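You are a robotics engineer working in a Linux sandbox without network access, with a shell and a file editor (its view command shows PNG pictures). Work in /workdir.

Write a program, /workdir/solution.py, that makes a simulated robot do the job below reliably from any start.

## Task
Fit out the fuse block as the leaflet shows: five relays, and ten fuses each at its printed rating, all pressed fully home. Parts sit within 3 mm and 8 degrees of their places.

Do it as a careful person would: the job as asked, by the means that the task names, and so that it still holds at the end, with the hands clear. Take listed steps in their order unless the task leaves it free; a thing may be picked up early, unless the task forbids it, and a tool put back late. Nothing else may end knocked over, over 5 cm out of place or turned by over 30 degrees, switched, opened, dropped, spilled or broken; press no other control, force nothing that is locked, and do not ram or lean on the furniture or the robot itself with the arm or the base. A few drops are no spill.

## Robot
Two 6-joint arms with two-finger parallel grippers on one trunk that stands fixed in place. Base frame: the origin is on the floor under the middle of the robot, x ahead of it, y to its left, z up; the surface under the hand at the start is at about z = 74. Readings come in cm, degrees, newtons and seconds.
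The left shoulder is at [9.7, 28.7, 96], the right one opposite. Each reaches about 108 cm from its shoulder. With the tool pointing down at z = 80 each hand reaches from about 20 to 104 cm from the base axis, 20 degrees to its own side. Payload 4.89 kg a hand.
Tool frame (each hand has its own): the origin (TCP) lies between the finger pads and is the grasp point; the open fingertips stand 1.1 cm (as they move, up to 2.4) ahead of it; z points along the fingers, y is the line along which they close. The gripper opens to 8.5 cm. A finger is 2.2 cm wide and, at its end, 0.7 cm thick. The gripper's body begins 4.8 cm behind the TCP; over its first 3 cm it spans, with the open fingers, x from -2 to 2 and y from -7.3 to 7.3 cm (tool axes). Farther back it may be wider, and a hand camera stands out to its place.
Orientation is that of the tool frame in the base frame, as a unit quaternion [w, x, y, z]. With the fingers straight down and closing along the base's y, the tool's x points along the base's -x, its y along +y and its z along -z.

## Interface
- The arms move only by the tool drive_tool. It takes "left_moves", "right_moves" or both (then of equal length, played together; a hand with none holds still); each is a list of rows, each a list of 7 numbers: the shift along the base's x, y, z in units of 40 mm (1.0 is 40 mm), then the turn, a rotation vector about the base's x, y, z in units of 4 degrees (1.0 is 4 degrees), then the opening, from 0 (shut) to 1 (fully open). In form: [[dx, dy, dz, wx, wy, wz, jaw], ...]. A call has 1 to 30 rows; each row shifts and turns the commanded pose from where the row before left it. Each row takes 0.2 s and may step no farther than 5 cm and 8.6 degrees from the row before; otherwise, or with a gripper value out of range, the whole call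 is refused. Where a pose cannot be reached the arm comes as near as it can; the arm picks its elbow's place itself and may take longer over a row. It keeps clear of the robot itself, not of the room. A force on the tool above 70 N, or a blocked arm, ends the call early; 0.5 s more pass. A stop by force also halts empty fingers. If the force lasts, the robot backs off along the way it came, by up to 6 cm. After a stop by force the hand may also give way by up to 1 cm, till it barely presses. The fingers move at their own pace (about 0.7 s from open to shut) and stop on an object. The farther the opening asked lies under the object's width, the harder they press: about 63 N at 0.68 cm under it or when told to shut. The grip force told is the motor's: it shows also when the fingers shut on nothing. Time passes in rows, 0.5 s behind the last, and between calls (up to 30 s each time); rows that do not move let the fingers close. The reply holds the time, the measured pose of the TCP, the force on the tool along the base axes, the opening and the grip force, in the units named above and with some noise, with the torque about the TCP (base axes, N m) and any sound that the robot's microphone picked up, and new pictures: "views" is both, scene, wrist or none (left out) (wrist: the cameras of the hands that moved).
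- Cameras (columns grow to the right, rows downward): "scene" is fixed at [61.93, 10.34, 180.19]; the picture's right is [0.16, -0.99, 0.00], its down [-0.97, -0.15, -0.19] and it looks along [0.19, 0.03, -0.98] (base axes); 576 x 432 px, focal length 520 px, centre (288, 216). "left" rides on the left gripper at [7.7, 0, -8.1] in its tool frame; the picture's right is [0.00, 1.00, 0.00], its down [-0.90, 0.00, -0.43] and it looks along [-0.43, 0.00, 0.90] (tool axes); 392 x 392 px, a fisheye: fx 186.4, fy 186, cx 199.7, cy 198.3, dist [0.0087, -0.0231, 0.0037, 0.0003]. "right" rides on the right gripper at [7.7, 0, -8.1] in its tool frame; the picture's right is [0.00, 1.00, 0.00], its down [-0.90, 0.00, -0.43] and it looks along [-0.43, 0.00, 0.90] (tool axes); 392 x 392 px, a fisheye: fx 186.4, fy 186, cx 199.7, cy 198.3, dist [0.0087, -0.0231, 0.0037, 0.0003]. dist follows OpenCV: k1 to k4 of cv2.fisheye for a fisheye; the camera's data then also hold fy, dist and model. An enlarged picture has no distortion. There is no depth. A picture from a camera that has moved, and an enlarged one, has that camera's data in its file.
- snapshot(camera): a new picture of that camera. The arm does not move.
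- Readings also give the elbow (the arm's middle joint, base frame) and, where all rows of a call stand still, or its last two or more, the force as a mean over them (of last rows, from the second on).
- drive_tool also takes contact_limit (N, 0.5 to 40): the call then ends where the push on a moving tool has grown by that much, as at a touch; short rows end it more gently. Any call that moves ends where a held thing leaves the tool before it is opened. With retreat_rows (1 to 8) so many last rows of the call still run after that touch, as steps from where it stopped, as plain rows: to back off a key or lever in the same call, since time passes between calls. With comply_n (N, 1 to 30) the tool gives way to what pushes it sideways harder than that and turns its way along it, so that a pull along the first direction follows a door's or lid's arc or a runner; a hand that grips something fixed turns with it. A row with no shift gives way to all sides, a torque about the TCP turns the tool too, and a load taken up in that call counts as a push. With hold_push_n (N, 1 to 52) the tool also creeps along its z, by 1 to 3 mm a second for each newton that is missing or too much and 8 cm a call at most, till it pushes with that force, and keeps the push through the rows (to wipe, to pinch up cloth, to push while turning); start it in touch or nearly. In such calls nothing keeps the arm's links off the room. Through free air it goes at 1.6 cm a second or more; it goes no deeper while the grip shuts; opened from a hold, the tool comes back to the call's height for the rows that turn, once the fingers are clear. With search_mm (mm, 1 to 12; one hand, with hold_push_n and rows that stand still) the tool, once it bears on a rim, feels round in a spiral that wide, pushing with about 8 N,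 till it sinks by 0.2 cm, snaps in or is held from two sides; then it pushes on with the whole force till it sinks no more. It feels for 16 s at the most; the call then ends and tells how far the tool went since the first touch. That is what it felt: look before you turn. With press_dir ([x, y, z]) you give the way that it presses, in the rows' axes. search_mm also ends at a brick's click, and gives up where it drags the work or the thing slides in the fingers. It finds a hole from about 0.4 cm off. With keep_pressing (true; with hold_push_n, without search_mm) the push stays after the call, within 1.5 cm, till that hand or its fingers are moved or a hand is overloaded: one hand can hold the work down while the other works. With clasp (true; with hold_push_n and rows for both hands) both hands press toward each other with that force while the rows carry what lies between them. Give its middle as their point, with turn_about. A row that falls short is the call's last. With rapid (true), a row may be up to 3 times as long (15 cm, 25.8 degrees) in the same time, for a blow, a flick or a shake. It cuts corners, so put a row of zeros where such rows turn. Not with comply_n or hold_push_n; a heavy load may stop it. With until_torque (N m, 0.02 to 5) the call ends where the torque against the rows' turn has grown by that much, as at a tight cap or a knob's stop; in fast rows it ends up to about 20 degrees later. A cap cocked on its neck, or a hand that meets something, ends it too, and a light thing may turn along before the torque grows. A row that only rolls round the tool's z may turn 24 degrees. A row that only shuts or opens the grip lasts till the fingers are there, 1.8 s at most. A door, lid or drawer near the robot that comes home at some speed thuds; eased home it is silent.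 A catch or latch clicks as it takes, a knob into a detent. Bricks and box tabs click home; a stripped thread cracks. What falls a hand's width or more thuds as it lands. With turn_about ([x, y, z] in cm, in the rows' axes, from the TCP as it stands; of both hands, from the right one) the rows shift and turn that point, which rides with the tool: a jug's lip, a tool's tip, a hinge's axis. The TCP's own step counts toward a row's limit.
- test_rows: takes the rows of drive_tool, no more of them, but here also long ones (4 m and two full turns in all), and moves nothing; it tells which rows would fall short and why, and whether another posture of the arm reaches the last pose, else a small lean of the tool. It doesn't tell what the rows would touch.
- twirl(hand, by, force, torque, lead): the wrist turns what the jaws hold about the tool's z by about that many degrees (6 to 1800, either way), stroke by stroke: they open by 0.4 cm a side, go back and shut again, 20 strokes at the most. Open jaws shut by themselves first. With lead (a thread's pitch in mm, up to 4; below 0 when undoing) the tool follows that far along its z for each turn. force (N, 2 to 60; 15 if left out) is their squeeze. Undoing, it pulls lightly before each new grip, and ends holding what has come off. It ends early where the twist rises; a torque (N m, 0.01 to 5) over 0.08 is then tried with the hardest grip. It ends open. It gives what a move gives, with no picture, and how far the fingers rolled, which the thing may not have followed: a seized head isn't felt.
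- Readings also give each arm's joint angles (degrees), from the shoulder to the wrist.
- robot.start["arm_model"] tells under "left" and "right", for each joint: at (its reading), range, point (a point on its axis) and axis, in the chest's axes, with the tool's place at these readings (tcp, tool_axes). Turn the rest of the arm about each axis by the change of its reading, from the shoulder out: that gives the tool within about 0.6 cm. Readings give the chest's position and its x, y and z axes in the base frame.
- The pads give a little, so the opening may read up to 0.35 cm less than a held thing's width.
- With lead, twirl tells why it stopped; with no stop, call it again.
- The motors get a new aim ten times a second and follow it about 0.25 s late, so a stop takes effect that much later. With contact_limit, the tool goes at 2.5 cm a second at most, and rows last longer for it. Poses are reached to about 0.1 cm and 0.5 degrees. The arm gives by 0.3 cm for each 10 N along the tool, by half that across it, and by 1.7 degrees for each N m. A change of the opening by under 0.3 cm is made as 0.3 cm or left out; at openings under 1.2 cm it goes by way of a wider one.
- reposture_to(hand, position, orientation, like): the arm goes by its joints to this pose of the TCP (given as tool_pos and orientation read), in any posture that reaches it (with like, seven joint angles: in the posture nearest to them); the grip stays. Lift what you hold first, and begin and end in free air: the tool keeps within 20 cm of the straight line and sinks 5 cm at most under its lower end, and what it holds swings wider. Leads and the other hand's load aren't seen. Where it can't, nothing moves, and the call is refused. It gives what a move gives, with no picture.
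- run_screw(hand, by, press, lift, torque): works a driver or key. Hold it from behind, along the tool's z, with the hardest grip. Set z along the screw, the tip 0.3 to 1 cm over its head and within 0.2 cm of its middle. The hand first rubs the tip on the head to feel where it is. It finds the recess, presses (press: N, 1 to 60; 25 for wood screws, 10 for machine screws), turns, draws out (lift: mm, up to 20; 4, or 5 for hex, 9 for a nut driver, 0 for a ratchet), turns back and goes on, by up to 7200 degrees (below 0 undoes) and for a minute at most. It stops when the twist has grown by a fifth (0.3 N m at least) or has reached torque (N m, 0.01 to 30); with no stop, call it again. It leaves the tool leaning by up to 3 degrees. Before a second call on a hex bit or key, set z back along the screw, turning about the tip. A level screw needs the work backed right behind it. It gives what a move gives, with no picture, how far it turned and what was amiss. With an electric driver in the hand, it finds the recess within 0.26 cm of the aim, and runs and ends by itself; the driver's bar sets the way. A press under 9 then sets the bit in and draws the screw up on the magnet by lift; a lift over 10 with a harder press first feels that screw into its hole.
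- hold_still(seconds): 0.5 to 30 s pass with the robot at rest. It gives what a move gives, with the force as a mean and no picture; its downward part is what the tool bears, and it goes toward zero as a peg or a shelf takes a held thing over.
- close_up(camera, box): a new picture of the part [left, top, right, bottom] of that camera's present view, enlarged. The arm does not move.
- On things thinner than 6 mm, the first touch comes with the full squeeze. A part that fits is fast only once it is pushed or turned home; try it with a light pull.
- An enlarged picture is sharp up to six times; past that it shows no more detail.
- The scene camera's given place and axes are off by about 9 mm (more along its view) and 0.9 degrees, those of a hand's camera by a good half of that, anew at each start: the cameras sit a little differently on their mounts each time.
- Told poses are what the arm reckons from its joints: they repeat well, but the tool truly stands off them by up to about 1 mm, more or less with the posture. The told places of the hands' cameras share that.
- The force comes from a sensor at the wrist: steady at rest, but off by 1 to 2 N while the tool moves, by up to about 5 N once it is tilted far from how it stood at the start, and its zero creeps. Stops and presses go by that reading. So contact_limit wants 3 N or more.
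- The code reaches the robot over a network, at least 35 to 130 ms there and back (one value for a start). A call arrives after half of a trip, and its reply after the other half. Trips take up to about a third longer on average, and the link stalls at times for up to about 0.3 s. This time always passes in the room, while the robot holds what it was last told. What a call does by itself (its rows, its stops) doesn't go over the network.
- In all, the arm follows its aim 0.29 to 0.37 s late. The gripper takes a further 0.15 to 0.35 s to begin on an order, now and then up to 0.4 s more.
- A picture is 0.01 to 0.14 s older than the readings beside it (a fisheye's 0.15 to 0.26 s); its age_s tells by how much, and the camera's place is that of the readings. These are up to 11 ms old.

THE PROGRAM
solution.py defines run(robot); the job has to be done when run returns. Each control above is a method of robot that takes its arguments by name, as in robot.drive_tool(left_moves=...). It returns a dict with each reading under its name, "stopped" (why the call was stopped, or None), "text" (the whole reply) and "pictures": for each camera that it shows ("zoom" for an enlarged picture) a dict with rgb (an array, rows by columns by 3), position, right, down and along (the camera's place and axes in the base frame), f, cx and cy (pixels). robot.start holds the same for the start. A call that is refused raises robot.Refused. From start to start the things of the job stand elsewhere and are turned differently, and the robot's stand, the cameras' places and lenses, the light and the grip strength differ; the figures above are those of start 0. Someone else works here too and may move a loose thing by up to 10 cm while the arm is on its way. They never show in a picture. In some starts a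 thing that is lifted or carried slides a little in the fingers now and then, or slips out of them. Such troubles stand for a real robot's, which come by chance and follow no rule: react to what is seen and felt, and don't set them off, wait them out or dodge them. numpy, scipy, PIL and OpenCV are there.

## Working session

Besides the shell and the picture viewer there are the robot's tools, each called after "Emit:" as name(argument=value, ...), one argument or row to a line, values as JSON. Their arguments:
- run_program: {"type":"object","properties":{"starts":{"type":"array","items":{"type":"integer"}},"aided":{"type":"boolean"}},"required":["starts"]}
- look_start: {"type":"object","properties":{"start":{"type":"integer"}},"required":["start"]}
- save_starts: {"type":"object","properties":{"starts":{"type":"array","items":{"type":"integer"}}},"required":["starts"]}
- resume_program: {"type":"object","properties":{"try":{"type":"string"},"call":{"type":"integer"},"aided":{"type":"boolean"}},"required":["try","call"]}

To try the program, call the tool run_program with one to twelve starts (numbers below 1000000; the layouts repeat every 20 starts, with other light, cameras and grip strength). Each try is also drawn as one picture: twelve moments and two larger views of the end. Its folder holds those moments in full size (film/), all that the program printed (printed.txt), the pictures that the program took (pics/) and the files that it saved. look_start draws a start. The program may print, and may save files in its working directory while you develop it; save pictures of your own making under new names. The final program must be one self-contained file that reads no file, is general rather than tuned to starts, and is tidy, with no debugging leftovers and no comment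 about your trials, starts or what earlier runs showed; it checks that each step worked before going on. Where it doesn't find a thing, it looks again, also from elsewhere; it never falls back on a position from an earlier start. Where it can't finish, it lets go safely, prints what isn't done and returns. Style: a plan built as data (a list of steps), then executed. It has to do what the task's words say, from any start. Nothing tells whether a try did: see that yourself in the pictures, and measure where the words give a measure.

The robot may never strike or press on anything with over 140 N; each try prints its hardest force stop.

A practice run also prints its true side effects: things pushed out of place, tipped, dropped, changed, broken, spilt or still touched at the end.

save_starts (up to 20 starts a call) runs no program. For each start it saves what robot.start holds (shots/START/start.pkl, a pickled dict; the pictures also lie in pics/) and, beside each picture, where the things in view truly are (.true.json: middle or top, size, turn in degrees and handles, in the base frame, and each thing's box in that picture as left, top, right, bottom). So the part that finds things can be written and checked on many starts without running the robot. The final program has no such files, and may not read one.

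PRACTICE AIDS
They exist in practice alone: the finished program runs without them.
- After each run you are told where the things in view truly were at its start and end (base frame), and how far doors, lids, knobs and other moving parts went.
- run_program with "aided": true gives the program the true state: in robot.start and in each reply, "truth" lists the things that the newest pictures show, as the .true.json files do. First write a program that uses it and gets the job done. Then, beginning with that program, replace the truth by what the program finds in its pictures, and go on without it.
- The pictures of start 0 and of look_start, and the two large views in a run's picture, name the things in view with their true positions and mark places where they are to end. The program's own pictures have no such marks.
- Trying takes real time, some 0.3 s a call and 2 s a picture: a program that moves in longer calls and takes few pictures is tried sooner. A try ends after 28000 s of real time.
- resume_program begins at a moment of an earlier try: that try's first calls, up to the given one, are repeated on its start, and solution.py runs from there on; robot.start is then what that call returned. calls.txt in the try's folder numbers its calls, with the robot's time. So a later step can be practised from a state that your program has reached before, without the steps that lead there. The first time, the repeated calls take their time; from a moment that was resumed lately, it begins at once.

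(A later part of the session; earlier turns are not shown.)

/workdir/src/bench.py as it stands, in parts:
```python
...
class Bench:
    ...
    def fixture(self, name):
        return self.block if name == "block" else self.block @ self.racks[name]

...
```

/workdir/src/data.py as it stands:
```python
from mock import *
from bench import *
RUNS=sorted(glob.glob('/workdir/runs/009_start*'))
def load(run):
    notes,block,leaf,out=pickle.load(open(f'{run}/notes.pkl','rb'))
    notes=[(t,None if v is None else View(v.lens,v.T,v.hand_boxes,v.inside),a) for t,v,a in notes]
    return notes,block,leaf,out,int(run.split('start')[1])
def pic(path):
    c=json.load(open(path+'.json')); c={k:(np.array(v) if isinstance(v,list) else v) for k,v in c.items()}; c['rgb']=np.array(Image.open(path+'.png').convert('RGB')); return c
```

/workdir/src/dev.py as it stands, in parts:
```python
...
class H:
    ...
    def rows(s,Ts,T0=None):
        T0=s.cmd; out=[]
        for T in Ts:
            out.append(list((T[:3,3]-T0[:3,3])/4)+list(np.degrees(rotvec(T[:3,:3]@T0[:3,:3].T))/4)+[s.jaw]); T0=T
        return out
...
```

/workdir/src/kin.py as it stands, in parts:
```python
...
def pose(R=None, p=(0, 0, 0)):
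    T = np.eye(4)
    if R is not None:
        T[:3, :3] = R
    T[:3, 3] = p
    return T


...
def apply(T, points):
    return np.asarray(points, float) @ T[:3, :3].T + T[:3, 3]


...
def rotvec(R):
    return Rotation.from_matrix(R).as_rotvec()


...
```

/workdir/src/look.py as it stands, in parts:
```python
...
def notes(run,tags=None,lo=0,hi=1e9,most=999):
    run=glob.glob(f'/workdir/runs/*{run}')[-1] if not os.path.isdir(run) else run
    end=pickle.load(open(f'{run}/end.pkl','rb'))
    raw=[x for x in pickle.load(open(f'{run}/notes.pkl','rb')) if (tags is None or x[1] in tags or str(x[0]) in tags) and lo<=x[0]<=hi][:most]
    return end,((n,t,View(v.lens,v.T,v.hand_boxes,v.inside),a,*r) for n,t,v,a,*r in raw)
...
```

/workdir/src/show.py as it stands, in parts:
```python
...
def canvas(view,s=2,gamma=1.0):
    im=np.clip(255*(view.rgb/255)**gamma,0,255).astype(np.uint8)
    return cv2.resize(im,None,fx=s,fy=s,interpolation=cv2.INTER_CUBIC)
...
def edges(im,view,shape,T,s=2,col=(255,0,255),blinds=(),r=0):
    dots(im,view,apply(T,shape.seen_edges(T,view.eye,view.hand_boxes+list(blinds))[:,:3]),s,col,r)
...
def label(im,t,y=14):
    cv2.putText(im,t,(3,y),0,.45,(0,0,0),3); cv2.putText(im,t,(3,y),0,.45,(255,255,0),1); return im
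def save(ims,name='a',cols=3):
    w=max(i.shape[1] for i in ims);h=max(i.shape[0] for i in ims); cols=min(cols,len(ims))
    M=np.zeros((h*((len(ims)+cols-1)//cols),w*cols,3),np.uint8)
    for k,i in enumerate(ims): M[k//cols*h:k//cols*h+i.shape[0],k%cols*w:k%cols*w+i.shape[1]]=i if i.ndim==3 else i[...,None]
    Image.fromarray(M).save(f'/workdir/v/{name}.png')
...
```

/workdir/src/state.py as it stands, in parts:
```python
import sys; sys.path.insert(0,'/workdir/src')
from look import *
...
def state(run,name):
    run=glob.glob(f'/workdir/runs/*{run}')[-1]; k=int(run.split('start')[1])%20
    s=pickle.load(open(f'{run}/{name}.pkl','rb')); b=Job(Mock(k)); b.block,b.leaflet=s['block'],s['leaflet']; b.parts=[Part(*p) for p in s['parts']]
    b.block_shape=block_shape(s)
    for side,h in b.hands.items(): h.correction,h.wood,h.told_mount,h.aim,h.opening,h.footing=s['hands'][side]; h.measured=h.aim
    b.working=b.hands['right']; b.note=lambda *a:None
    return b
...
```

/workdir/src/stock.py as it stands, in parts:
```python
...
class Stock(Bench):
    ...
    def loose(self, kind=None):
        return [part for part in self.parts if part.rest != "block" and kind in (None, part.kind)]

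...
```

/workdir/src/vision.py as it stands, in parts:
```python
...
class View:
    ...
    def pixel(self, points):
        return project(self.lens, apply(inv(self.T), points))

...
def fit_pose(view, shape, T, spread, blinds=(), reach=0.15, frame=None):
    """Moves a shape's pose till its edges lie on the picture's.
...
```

```bash
cd /workdir; awk '$1>=450 && $1<=490' runs/012_start103/log.txt | cut -c1-130; echo; awk '$1>=262 && $1<=290' runs/012_start110/log.txt | cut -c1-130; echo;  awk '($1>=135 && $1<=215) || ($1>=850 && $1<=885)' runs/012_start111/log.txt | cut -c1-130 | grep -v STOPPED; grep "identify" runs/012_start111/log.txt | head -20; cd src; python - <<'E'
from state import *
b=state('012_start111','end')
for p in b.loose(): print(p.kind,p.rest,pp(inv(b.fixture('holder'))@p.T),p.T[2,:3])
E
```

```text
 452  lower block (0, 0.17) h=1.09 F[1.7, -2.6, 2.0] 
 457  load 0.87 d=[0.0, 0.0, -0.0] r=0.0
 458  seat 0.98 d=[-0.03, 0.0, -0.03]
 462  lower block (0, -0.17) h=1.44 F[2.2, -2.0, 2.1] 
 467  load 0.91 d=[-0.14, 0.0, -0.11] r=-5.1 SLID
 468  seat 0.98 d=[-0.03, -0.01, -0.04]
 468 TROUBLE the 50 A fuse sits badly in the fingers
 479 identify 50 A fuse 3.59 [-12.8, 1.5, -3.9]
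 479   cost 11.8
 485  relook 20 A fuse 2.95 d=[-0.07, 0.02, 0.03] 0.2
 485 TRANSFER 20 A fuse holder>block right w2.92 o4.22 lean 20>20 at [-2.2, 6.5, 0.0]

 262   cost 22.8
 267  relook black relay 0.00 d=[0.0, 0.0, 0.0] 0.0
 267 TROUBLE the black relay is no longer where it was
 278 identify black relay 3.99 [-9.8, -19.6, -3.0]
 278   cost 18.0
 282  relook black relay 4.05 d=[-0.04, 0.01, -0.05] 0.4
 282 TRANSFER black relay bench>bench right w2.8 o4.10 lean 45>45 at [-14.0, -21.0, -3.3]
 288  grip 2.8 2.79 F[-1.9, -1.8, -1.2]
 289  gripped 0.95 d=[0.01, -0.02, 0.04] r=1.6

 136   cost 7.1
 141  relook grey relay 2.09 d=[-0.02, 0.0, 0.01] 0.2
 141 TRANSFER grey relay tray>block right w2.8 o4.10 lean 0>0 at [3.4, -5.2, 0.0]
 147  grip 2.8 2.81 F[0.5, 0.1, 0.9]
 148  gripped 0.92 d=[-0.01, 0.09, -0.02] r=0.1
 150 TROUBLE the right hand was stopped on its way (stopped in row 6 (right hand): the held thing left the tool; the commanded pos
 157 identify grey relay 4.02 [8.0, -17.4, -3.0]
 157   cost 18.1
 162  relook blue relay 3.97 d=[-0.02, 0.01, -0.08] 0.1
 162 TRANSFER blue relay bench>bench right w2.8 o4.10 lean 45>45 at [-14.0, -28.0, -3.3]
 168  grip 2.8 2.81 F[-0.1, -0.3, 2.5]
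 169  gripped 0.95 d=[-0.06, 0.0, 0.05] r=0.1
 175  load 0.94 d=[-0.17, -0.0, 0.17] r=0.6 SLID
 179  lower bench (0, 0) h=-0.10 F[0.8, 1.5, 0.4] 
 181   cost 6.9
 183  relook blue relay 3.34 d=[0.02, -0.05, -0.06] 0.2
 183 TRANSFER blue relay bench>block right w2.8 o4.10 lean 0>0 at [3.4, 5.2, 0.0]
 188  grip 2.8 2.81 F[0.1, 0.5, -0.1]
 189  gripped 0.84 d=[0.01, -0.03, 0.09] r=-0.2
 191 TROUBLE the right hand was stopped on its way (stopped in row 9 (right hand): the held thing left the tool; the commanded pos
 198 identify blue relay 3.55 [-6.5, -21.2, -2.6]
 198   cost 7.8
 201  relook blue relay 3.37 d=[-0.01, 0.0, -0.06] 0.1
 206  relook blue relay 3.28 d=[-0.02, 0.01, -0.06] 0.2
 206 TRANSFER blue relay bench>block right w2.8 o4.10 lean 0>0 at [3.4, 5.2, 0.0]
 212  grip 2.8 2.81 F[0.4, 0.2, 1.0]
 213  gripped 0.94 d=[-0.01, -0.05, 0.05] r=0.0
 850  relook 60 A fuse 3.48 d=[0.1, -0.02, -0.01] 1.6
 850 TRANSFER 60 A fuse bench>holder left w2.92 o4.22 lean 60>30 at [-2.5, 25.3, -2.7]
 856  grip 2.92 2.92 F[-0.3, 0.4, 2.1]
 857  gripped 0.76 d=[-0.07, 0.07, 0.0] r=-0.6
 859 TROUBLE the left hand was stopped on its way (stopped in row 28 (left hand): the held thing left the tool; the commanded pose
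 863 identify 70 A fuse 2.68 [-2.4, 22.7, -2.2]
 863 identify 100 A fuse 3.03 [-2.4, 35.7, -2.2]
 869 identify 60 A fuse 3.12 [-2.9, 25.8, -2.3]
 869   cost 44.9
 872  relook 60 A fuse 3.18 d=[-0.02, -0.03, 0.06] 1.6
 876  relook 60 A fuse 3.15 d=[-0.05, 0.0, 0.05] 0.7
 876 TRANSFER 60 A fuse askew>bench left w3.43 o4.73 lean 10>9 at [-13.8, 28.4, -3.9]
 882  grip 3.43 2.16 F[0.5, 0.3, 0.9]
 883  gripped 0.77 d=[0.01, 0.77, 0.03] r=-0.2
  56 identify 30 A fuse 3.37 [2.5, 30.5, -2.2]
  56 identify 60 A fuse 3.31 [2.5, 27.9, -2.2]
  56 identify 30 A fuse 3.26 [-2.4, 27.9, -2.2]
  56 identify 40 A fuse 2.43 [2.5, 25.3, -2.2]
  56 identify 60 A fuse 2.98 [-2.4, 25.3, -2.2]
  56 identify 100 A fuse 3.13 [-2.4, 35.7, -2.2]
  56 identify 70 A fuse 2.58 [-2.4, 22.7, -2.2]
  62 identify 50 A fuse 3.50 [12.0, 36.2, -3.9]
  65 identify 40 A fuse 3.24 [3.8, 39.8, -3.8]
  68 identify 20 A fuse 3.22 [-2.3, 40.7, -4.1]
  71 identify 50 A fuse 3.73 [-9.0, 26.8, -4.0]
  74 identify 20 A fuse 3.71 [21.2, 19.6, -4.0]
  87 identify black relay 3.07 [-2.6, -29.2, -1.9]
  87 identify grey relay 2.15 [-2.5, -24.2, -1.9]
  93 identify black relay 4.06 [10.0, -38.2, -3.0]
  96 identify flasher 2.76 [8.2, -22.4, -3.2]
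  99 identify blue relay 4.16 [-9.2, -29.0, -3.0]
 157 identify grey relay 4.02 [8.0, -17.4, -3.0]
 198 identify blue relay 3.55 [-6.5, -21.2, -2.6]
 469 identify 60 A fuse 3.32 [-1.6, 17.6, -3.9]
20 A fuse askew [-2.45 11.92 -1.47 85.37 20.51 19.92] [-0.018  0.999  0.049]
70 A fuse holder [-2.43 -6.45  0.    0.    0.   -0.13] [-0.  0.  1.]
100 A fuse holder [-2.44  6.5   0.   -0.    0.    0.02] [-0. -0.  1.]
```

```bash
cd /workdir; awk '$1>=405 && $1<=452' runs/012_start103/log.txt | cut -c1-130; for s in 100 102 103 107 110 111; do grep -E "lower block \(0, 0\)" runs/012_start$s/log.txt | sed 's/.*h=//;s/ .*//' | tr '\n' ' '; echo; grep press runs/012_start$s/log.txt | sed 's/.*h=//;s/ F.*, / /;s/\] snap//' | tr '\n' '|'; echo; done; cd src; python look.py 012_start103 gripped,load,relook 415 467
```

```text
 405   cost 18.2
 408  relook 50 A fuse 3.02 d=[-0.04, 0.02, 0.01] 0.3
 408 TRANSFER 50 A fuse holder>block right w0.89 o1.79 lean 25>25 at [-2.2, 9.1, 0.0]
 411  grip 0.89 0.88 F[0.8, -1.0, 0.4]
 412  gripped 0.74 d=[-0.67, 0.06, 0.12] r=-12.3
 418  load 0.97 d=[0.0, 0.0, -0.0] r=-0.0
 419  seat 0.97 d=[-0.03, -0.0, -0.03]
 423  lower block (0, 0) h=0.94 F[1.1, -2.0, 2.2] 
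 434   press h=0.08 F[6.3, -3.6, 57.7] 
 436  load 0.89 d=[0.54, -0.01, -0.79] r=-9.7 SLID
 439  load 0.86 d=[-0.0, 0.0, -0.0] r=0.0
 440  seat 0.96 d=[-0.02, -0.01, -0.02]
 442  lower block (0, 0) h=1.09 F[2.0, -2.3, 1.7] 
 447  load 0.87 d=[0.0, 0.0, -0.0] r=-0.0
 448  seat 0.96 d=[-0.03, -0.01, -0.03]
 452  lower block (0, 0.17) h=1.09 F[1.7, -2.6, 2.0] 
0.88 0.79 0.84 0.71 0.80 0.55 0.40 0.54 0.58 0.42 0.46 0.49 0.56 0.55 0.44 
0.05 27.9|-0.00 24.1|-0.01 35.6|0.03 31.8|0.01 31.6|-0.03 25.7|-0.00 13.4|-0.03 18.5|-0.05 23.7|-0.03 13.7|-0.01 10.8|-0.01 13.2|-0.00 17.7|-0.02 17.0|0.02 13.5|
0.80 0.75 0.82 0.75 0.79 0.72 0.51 0.41 0.56 0.45 0.39 0.48 0.54 0.43 0.49 0.56 0.98 1.01 
0.02 20.7|0.04 31.6|-0.06 28.7|0.07 39.6] |0.11 40.7] |-0.11 38.0|-0.03 18.8|0.02 14.3|0.02 20.6|-0.04 14.4|-0.03 14.0|0.01 13.4|-0.01 18.1|-0.02 14.4|-0.04 19.6|-0.02 24.3|
0.54 0.83 0.85 0.57 0.80 0.61 0.94 1.09 0.50 0.46 0.60 0.46 0.44 0.43 0.44 0.54 0.22 
-0.01 24.4|0.06 27.6|-0.08 39.7|0.00 25.7|-0.00 27.7|0.04 16.9|0.08 57.7] |0.11 14.1|-0.08 18.2|-0.02 19.6|0.05 15.4|0.05 13.8|0.04 13.2|0.04 11.0|-0.05 20.6|0.03 11.4|
0.84 0.80 0.49 0.62 0.80 0.36 0.56 0.48 0.47 0.48 0.52 0.35 0.38 0.42 0.14 
0.13 27.0|0.04 32.2|-0.02 18.4|0.01 24.1|0.08 29.6|-0.01 14.7|-0.04 21.1|-0.03 13.9|-0.09 26.1|-0.06 17.2|-0.02 18.6|-0.06 13.3|-0.06 13.9|-0.02 12.4|-0.06 11.1|
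0.77 0.59 0.73 0.82 0.95 0.48 0.31 0.43 0.53 0.55 0.18 0.43 0.50 0.17 0.43 
-0.06 28.1|-0.01 21.2|0.08 31.2|-0.02 30.8|-0.03 26.7|-0.04 19.6|0.00 9.1|-0.00 15.0|-0.06 20.3|0.04 20.4|-0.01 12.6|0.13 9.7|-0.07 13.6|0.11 9.5|-0.01 14.0|
0.80 0.76 0.78 0.60 0.63 0.44 0.52 0.54 0.19 0.38 0.40 0.57 0.52 0.51 
-0.02 30.0|-0.02 37.0|0.04 30.8|-0.01 26.4|0.02 26.0|-0.00 14.9|0.02 18.6|0.01 19.2|0.11 9.1|-0.00 13.8|0.04 14.4|-0.02 22.1|-0.01 17.4|-0.03 17.1|
```

View /workdir/v/a.png

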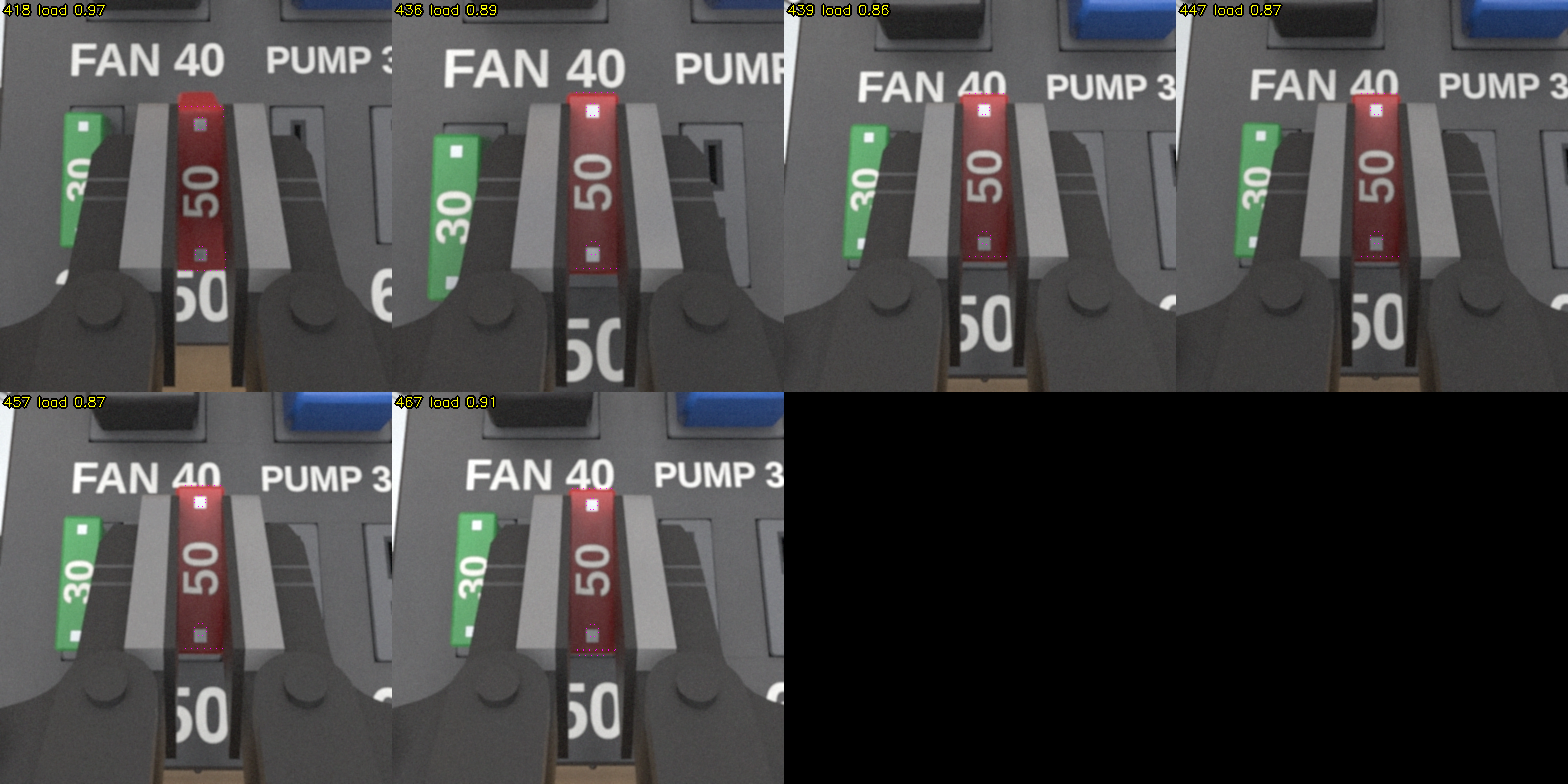

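```bash
cd /workdir/src; cat > ../t.py <<'E'
import sys; sys.path.insert(0,'/workdir/src')
from state import *
ims=[];rows=[]
for run in sorted(glob.glob('/workdir/runs/012_*')):
    end,ns=notes(run,['gripped'])
    for n,t,v,a,*r in ns:
        sh=KINDS[a[0]][0]; T,ag=fit_pose(v,sh,a[2],WELL_KNOWN,reach=.1); d=apply(a[3],sh.middle)-apply(a[2],sh.middle)
        rows.append((round(ag,2),run[-3:],n,a[0],round(a[1],2),d.round(2)))
        if (ag<.55 and sh is FUSE and len(ims)<6) or (n==412 and '103' in run):
            im=canvas(v,2,.8); edges(im,v,sh,T,2,col=(0,255,255),r=1); c=(v.pixel(apply(T,sh.middle))*2).astype(int); x,y=np.clip(c-250,0,784-500); ims.append(label(np.ascontiguousarray(im[y:y+500,x:x+500]),f'{run[-3:]} {n} {ag:.2f}'))
rows.sort(key=lambda r:r[0])
for r in rows[:14]: print(r)
print(len(rows),[r for r in rows if np.abs(r[5]).max()>.25])
save(ims[:6],cols=3)
E
python ../t.py
```

```text
(0.18, '102', 1003, 'flasher', 0.71, array([ 0.36,  0.02, -0.04]))
(0.18, '111', 767, '40 A fuse', 0.38, array([-0.02, -0.55, -0.02]))
(0.21, '103', 641, '30 A fuse', 0.33, array([-0.01, -0.01, -0.01]))
(0.22, '102', 943, 'flasher', 0.23, array([-0.01,  0.04, -0.03]))
(0.27, '103', 412, '50 A fuse', 0.74, array([-0.67,  0.06,  0.12]))
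(0.29, '103', 743, '60 A fuse', 0.65, array([ 0.01, -0.75,  0.07]))
(0.29, '103', 877, '40 A fuse', 0.62, array([ 0.07,  0.59, -0.02]))
(0.3, '103', 387, '30 A fuse', 0.33, array([-0.  , -0.04, -0.01]))
(0.31, '111', 883, '60 A fuse', 0.77, array([0.01, 0.77, 0.03]))
(0.34, '103', 849, '50 A fuse', 0.53, array([-0.  , -0.06, -0.03]))
(0.41, '102', 123, 'black relay', 0.7, array([ 0.04, -0.07,  0.01]))
(0.43, '103', 520, '40 A fuse', 0.41, array([ 0.01, -0.04, -0.01]))
(0.44, '111', 734, '50 A fuse', 0.49, array([-0.03,  0.02, -0.08]))
(0.45, '100', 272, 'grey relay', 0.68, array([ 0.01, -0.08, -0.05]))
175 [(0.18, '102', 1003, 'flasher', 0.71, array([ 0.36,  0.02, -0.04])), (0.18, '111', 767, '40 A fuse', 0.38, array([-0.02, -0.55, -0.02])), (0.27, '103', 412, '50 A fuse', 0.74, array([-0.67,  0.06,  0.12])), (0.29, '103', 743, '60 A fuse', 0.65, array([ 0.01, -0.75,  0.07])), (0.29, '103', 877, '40 A fuse', 0.62, array([ 0.07,  0.59, -0.02])), (0.31, '111', 883, '60 A fuse', 0.77, array([0.01, 0.77, 0.03]))]
```

View /workdir/v/a.png

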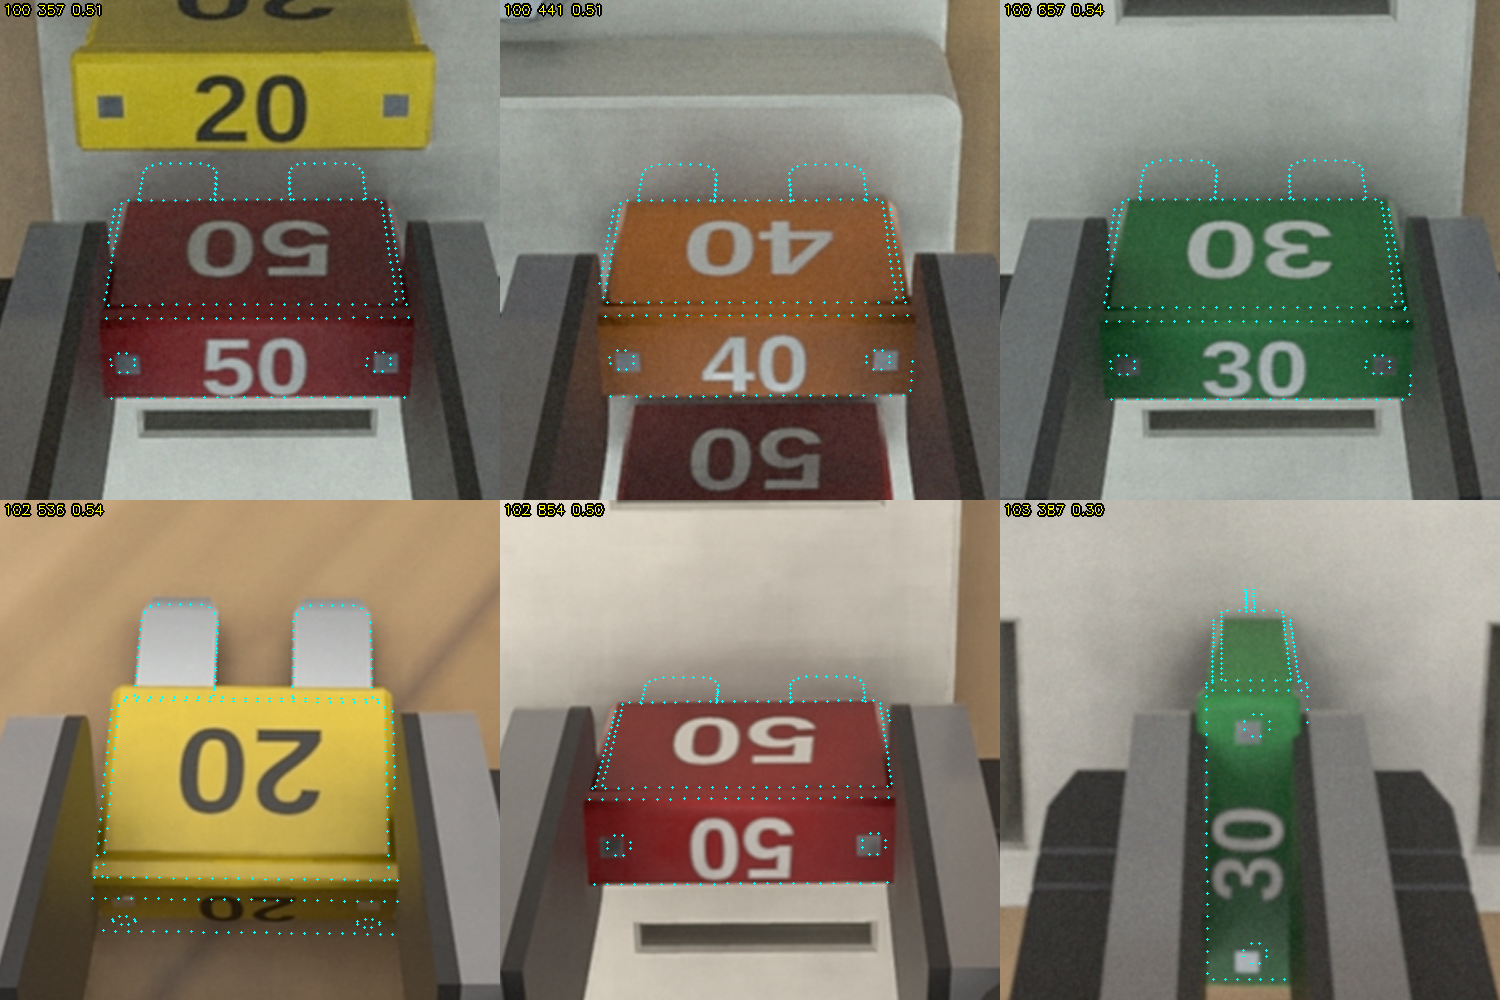

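```bash
cd /workdir/src; cat > ../t.py <<'E'
import sys; sys.path.insert(0,'/workdir/src')
from state import *
for run in sorted(glob.glob('/workdir/runs/012_*')):
    end,ns=notes(run,['gripped']); rows={'left':[],'right':[]}
    for n,t,v,a,truth,parts,side,tool in ns:
        if abs(a[2][1,2])>.9: continue
        sh=KINDS[a[0]][0]; T0,ag0=fit_pose(v,sh,a[2],(0.04, 0.06, 0.07, 1, 1, 1),reach=.1); T,ag=fit_pose(v,sh,a[2],(0.04, 0.1, 0.07, 1, 1, 1),reach=.1); d=apply(T,sh.middle)-apply(a[2],sh.middle)
        rows[side].append((ag0,ag,*d))
    for s,r in rows.items():
        r=np.array(r); print(run[-3:],s,len(r),'min',np.sort(r[:,0])[:3].round(2),np.sort(r[:,1])[:3].round(2),'d',np.median(r[:,2:],0).round(2),r[:,2:].std(0).round(3))
E
python ../t.py
```

```text
100 left 17 min [0.51 0.51 0.54] [0.58 0.59 0.6 ] d [-0.01  0.04 -0.02] [0.017 0.027 0.033]
100 right 9 min [0.45 0.49 0.5 ] [0.5  0.64 0.64] d [-0.01 -0.02 -0.02] [0.024 0.038 0.037]
102 left 17 min [0.18 0.22 0.5 ] [0.17 0.21 0.54] d [ 0.01 -0.01 -0.  ] [0.019 0.024 0.042]
102 right 12 min [0.41 0.48 0.56] [0.57 0.62 0.65] d [ 0.02  0.03 -0.  ] [0.021 0.049 0.036]
103 left 10 min [0.34 0.64 0.68] [0.54 0.64 0.67] d [-0.01 -0.02  0.01] [0.019 0.028 0.034]
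103 right 18 min [0.21 0.27 0.3 ] [0.21 0.3  0.31] d [-0.01 -0.    0.01] [0.019 0.03  0.033]
107 left 18 min [0.47 0.49 0.54] [0.47 0.56 0.59] d [ 0.01 -0.    0.01] [0.02  0.033 0.037]
107 right 10 min [0.53 0.53 0.69] [0.69 0.74 0.75] d [0.03 0.03 0.02] [0.023 0.039 0.028]
110 left 4 min [0.51 0.7  0.72] [0.59 0.69 0.72] d [-0.01  0.03 -0.01] [0.008 0.038 0.017]
110 right 21 min [0.47 0.51 0.54] [0.62 0.64 0.65] d [-0.   -0.01  0.  ] [0.018 0.046 0.036]
111 left 17 min [0.44 0.51 0.52] [0.44 0.5  0.53] d [-0.02  0.06 -0.02] [0.017 0.026 0.041]
111 right 13 min [0.58 0.66 0.67] [0.68 0.7  0.72] d [-0.01  0.    0.04] [0.02  0.037 0.04 ]
```

```bash
cd /workdir/src; cat > ../t.py <<'E'
import sys; sys.path.insert(0,'/workdir/src')
from state import *
ims=[]
end,ns=notes('012_start103',['387','412','520','641'])
for n,t,v,a,*r in ns:
    if t!='gripped': continue
    sh=FUSE; T,ag=fit_pose(v,sh,a[2],(0.04, 0.1, 0.07, 1, 1, 1),reach=.1); T2,ag2=fit_pose(v,sh,a[2],(0.2, 0.2, 0.2, 3, 3, 3),reach=.12)
    print(n,round(ag,2),round(ag2,2),apply(T2,sh.middle)-apply(a[2],sh.middle),np.degrees(rotvec(T2[:3,:3]@a[2][:3,:3].T)))
    for TT in(T,T2):
        im=canvas(v,3,.7); edges(im,v,sh,TT,3,col=(0,255,255),r=1); c=(v.pixel(apply(T,sh.middle))*3).astype(int); x,y=c-(97,330); ims.append(label(np.ascontiguousarray(im[y:y+800,x:x+194]),f'{n}'))
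save(ims,cols=8)
E
python ../t.py
```

```text
387 0.31 0.58 [-0.097 -0.016 -0.013] [-1.748 -0.428 -0.529]
412 0.3 0.79 [-0.097  0.023 -0.063] [ 0.501 -0.796  0.309]
520 0.43 0.44 [ 0.045 -0.044 -0.045] [ 0.189 -0.385  0.12 ]
641 0.21 0.77 [-0.136 -0.035 -0.083] [-0.045 -0.049 -0.034]
```

View /workdir/v/a.png

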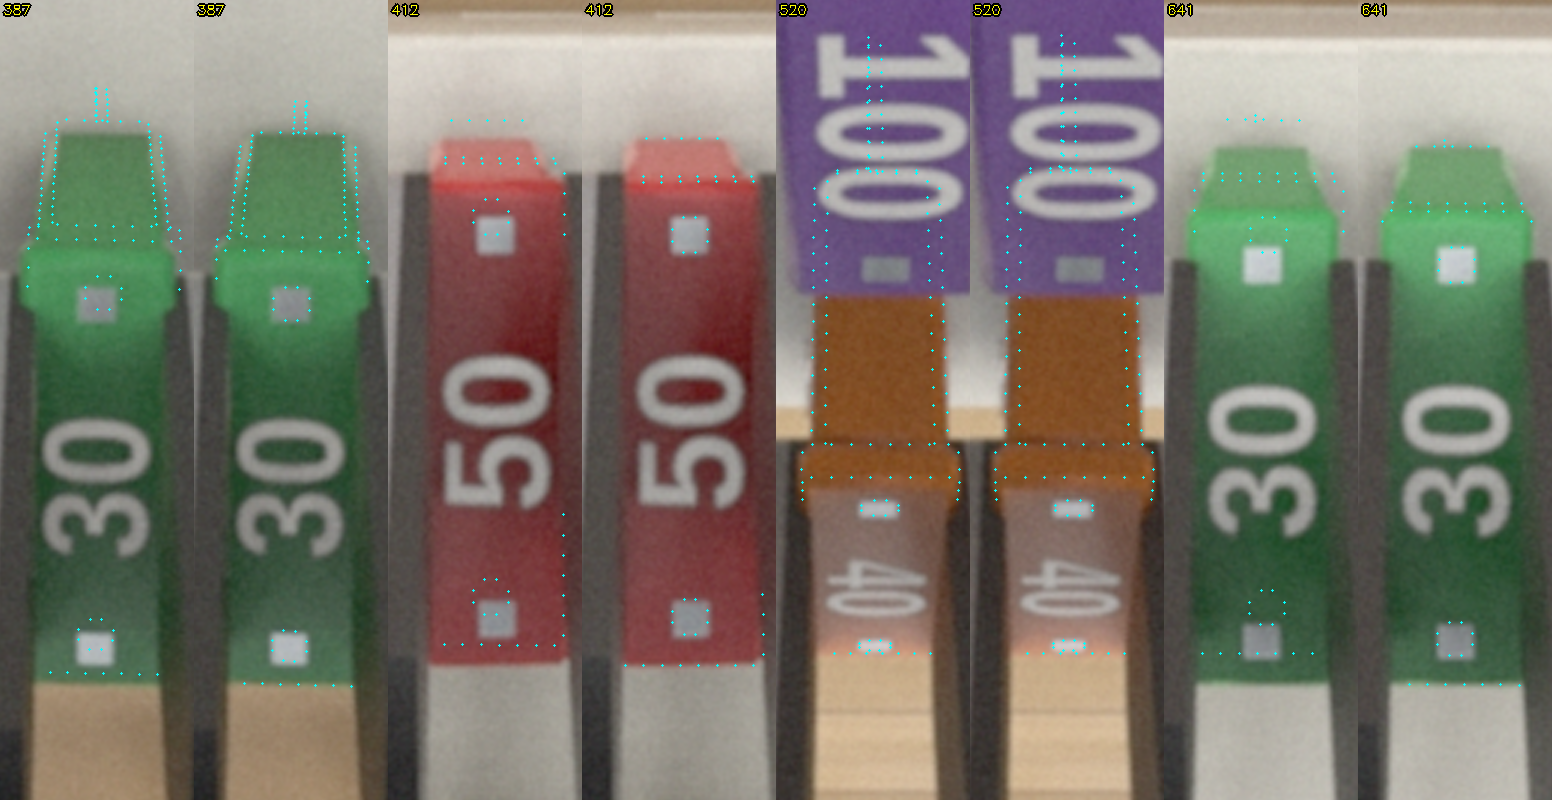

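```bash
cd /workdir/src; cat > ../t.py <<'E'
import sys; sys.path.insert(0,'/workdir/src')
from state import *
for run in sorted(glob.glob('/workdir/runs/012_*')):
    end,ns=notes(run,['gripped']); rows={'left':[],'right':[]}
    for n,t,v,a,truth,parts,side,tool in ns:
        if abs(a[2][1,2])>.9: continue
        sh=KINDS[a[0]][0]; m=apply(a[2],sh.middle); fr=pose(tool[:3,:3].T,m)
        T0,ag0=fit_pose(v,sh,a[2],(0.15, 0.15, 0.04, 1, 1, 1),reach=.12,frame=fr); T,ag=fit_pose(v,sh,a[2],(0.15, 0.15, 0.06, 1.5, 1.5, 1.5),reach=.15,frame=fr); d=tool[:3,:3]@(apply(T,sh.middle)-m)
        rows[side].append((ag0,ag,*d,gap(T,a[2])[1]))
    for s,r in rows.items():
        r=np.array(r); print(run[-3:],s,len(r),'min',np.sort(r[:,0])[:3].round(2),np.sort(r[:,1])[:3].round(2),'d',np.median(r[:,2:],0).round(2),r[:,2:].std(0).round(2),np.abs(r[:,2:]).max(0).round(2))
E
python ../t.py
```

```text
100 left 17 min [0.57 0.59 0.6 ] [0.58 0.59 0.6 ] d [ 0.   -0.01  0.02  1.11] [0.04 0.03 0.04 0.63] [0.12 0.06 0.09 2.9 ]
100 right 9 min [0.47 0.62 0.63] [0.47 0.62 0.63] d [-0.02 -0.01  0.01  0.46] [0.04 0.04 0.05 0.51] [0.08 0.08 0.08 1.82]
102 left 17 min [0.22 0.53 0.56] [0.54 0.56 0.59] d [ 0.02 -0.02  0.02  0.94] [0.06 0.06 0.03 0.39] [0.23 0.2  0.05 1.96]
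102 right 12 min [0.65 0.65 0.65] [0.64 0.65 0.66] d [ 0.01 -0.    0.01  0.5 ] [0.05 0.04 0.02 0.3 ] [0.08 0.07 0.06 1.01]
103 left 10 min [0.53 0.65 0.66] [0.54 0.67 0.68] d [ 0.   -0.   -0.01  1.38] [0.03 0.04 0.03 0.88] [0.06 0.09 0.05 2.87]
103 right 18 min [0.44 0.54 0.55] [0.44 0.54 0.57] d [-0.02 -0.03 -0.01  0.51] [0.05 0.03 0.03 0.55] [0.16 0.06 0.06 1.98]
107 left 18 min [0.49 0.59 0.6 ] [0.49 0.58 0.6 ] d [ 0.01 -0.02  0.    0.94] [0.03 0.03 0.03 0.59] [0.07 0.06 0.1  2.8 ]
107 right 10 min [0.68 0.69 0.74] [0.68 0.74 0.77] d [-0.01  0.03 -0.01  0.3 ] [0.05 0.04 0.03 0.37] [0.08 0.08 0.09 1.4 ]
110 left 4 min [0.59 0.69 0.72] [0.58 0.69 0.78] d [ 0.01 -0.   -0.01  1.75] [0.04 0.03 0.03 1.01] [0.09 0.06 0.04 2.88]
110 right 21 min [0.62 0.63 0.64] [0.62 0.64 0.64] d [-0.   -0.01  0.    0.63] [0.04 0.03 0.03 0.51] [0.08 0.06 0.08 2.14]
111 left 17 min [0.52 0.54 0.56] [0.52 0.54 0.55] d [ 0.05  0.01 -0.01  1.12] [0.07 0.04 0.04 0.62] [0.13 0.07 0.08 2.82]
111 right 13 min [0.67 0.7  0.72] [0.68 0.7  0.72] d [ 0.01 -0.01 -0.04  0.5 ] [0.03 0.02 0.04 0.31] [0.09 0.05 0.08 1.19]
```

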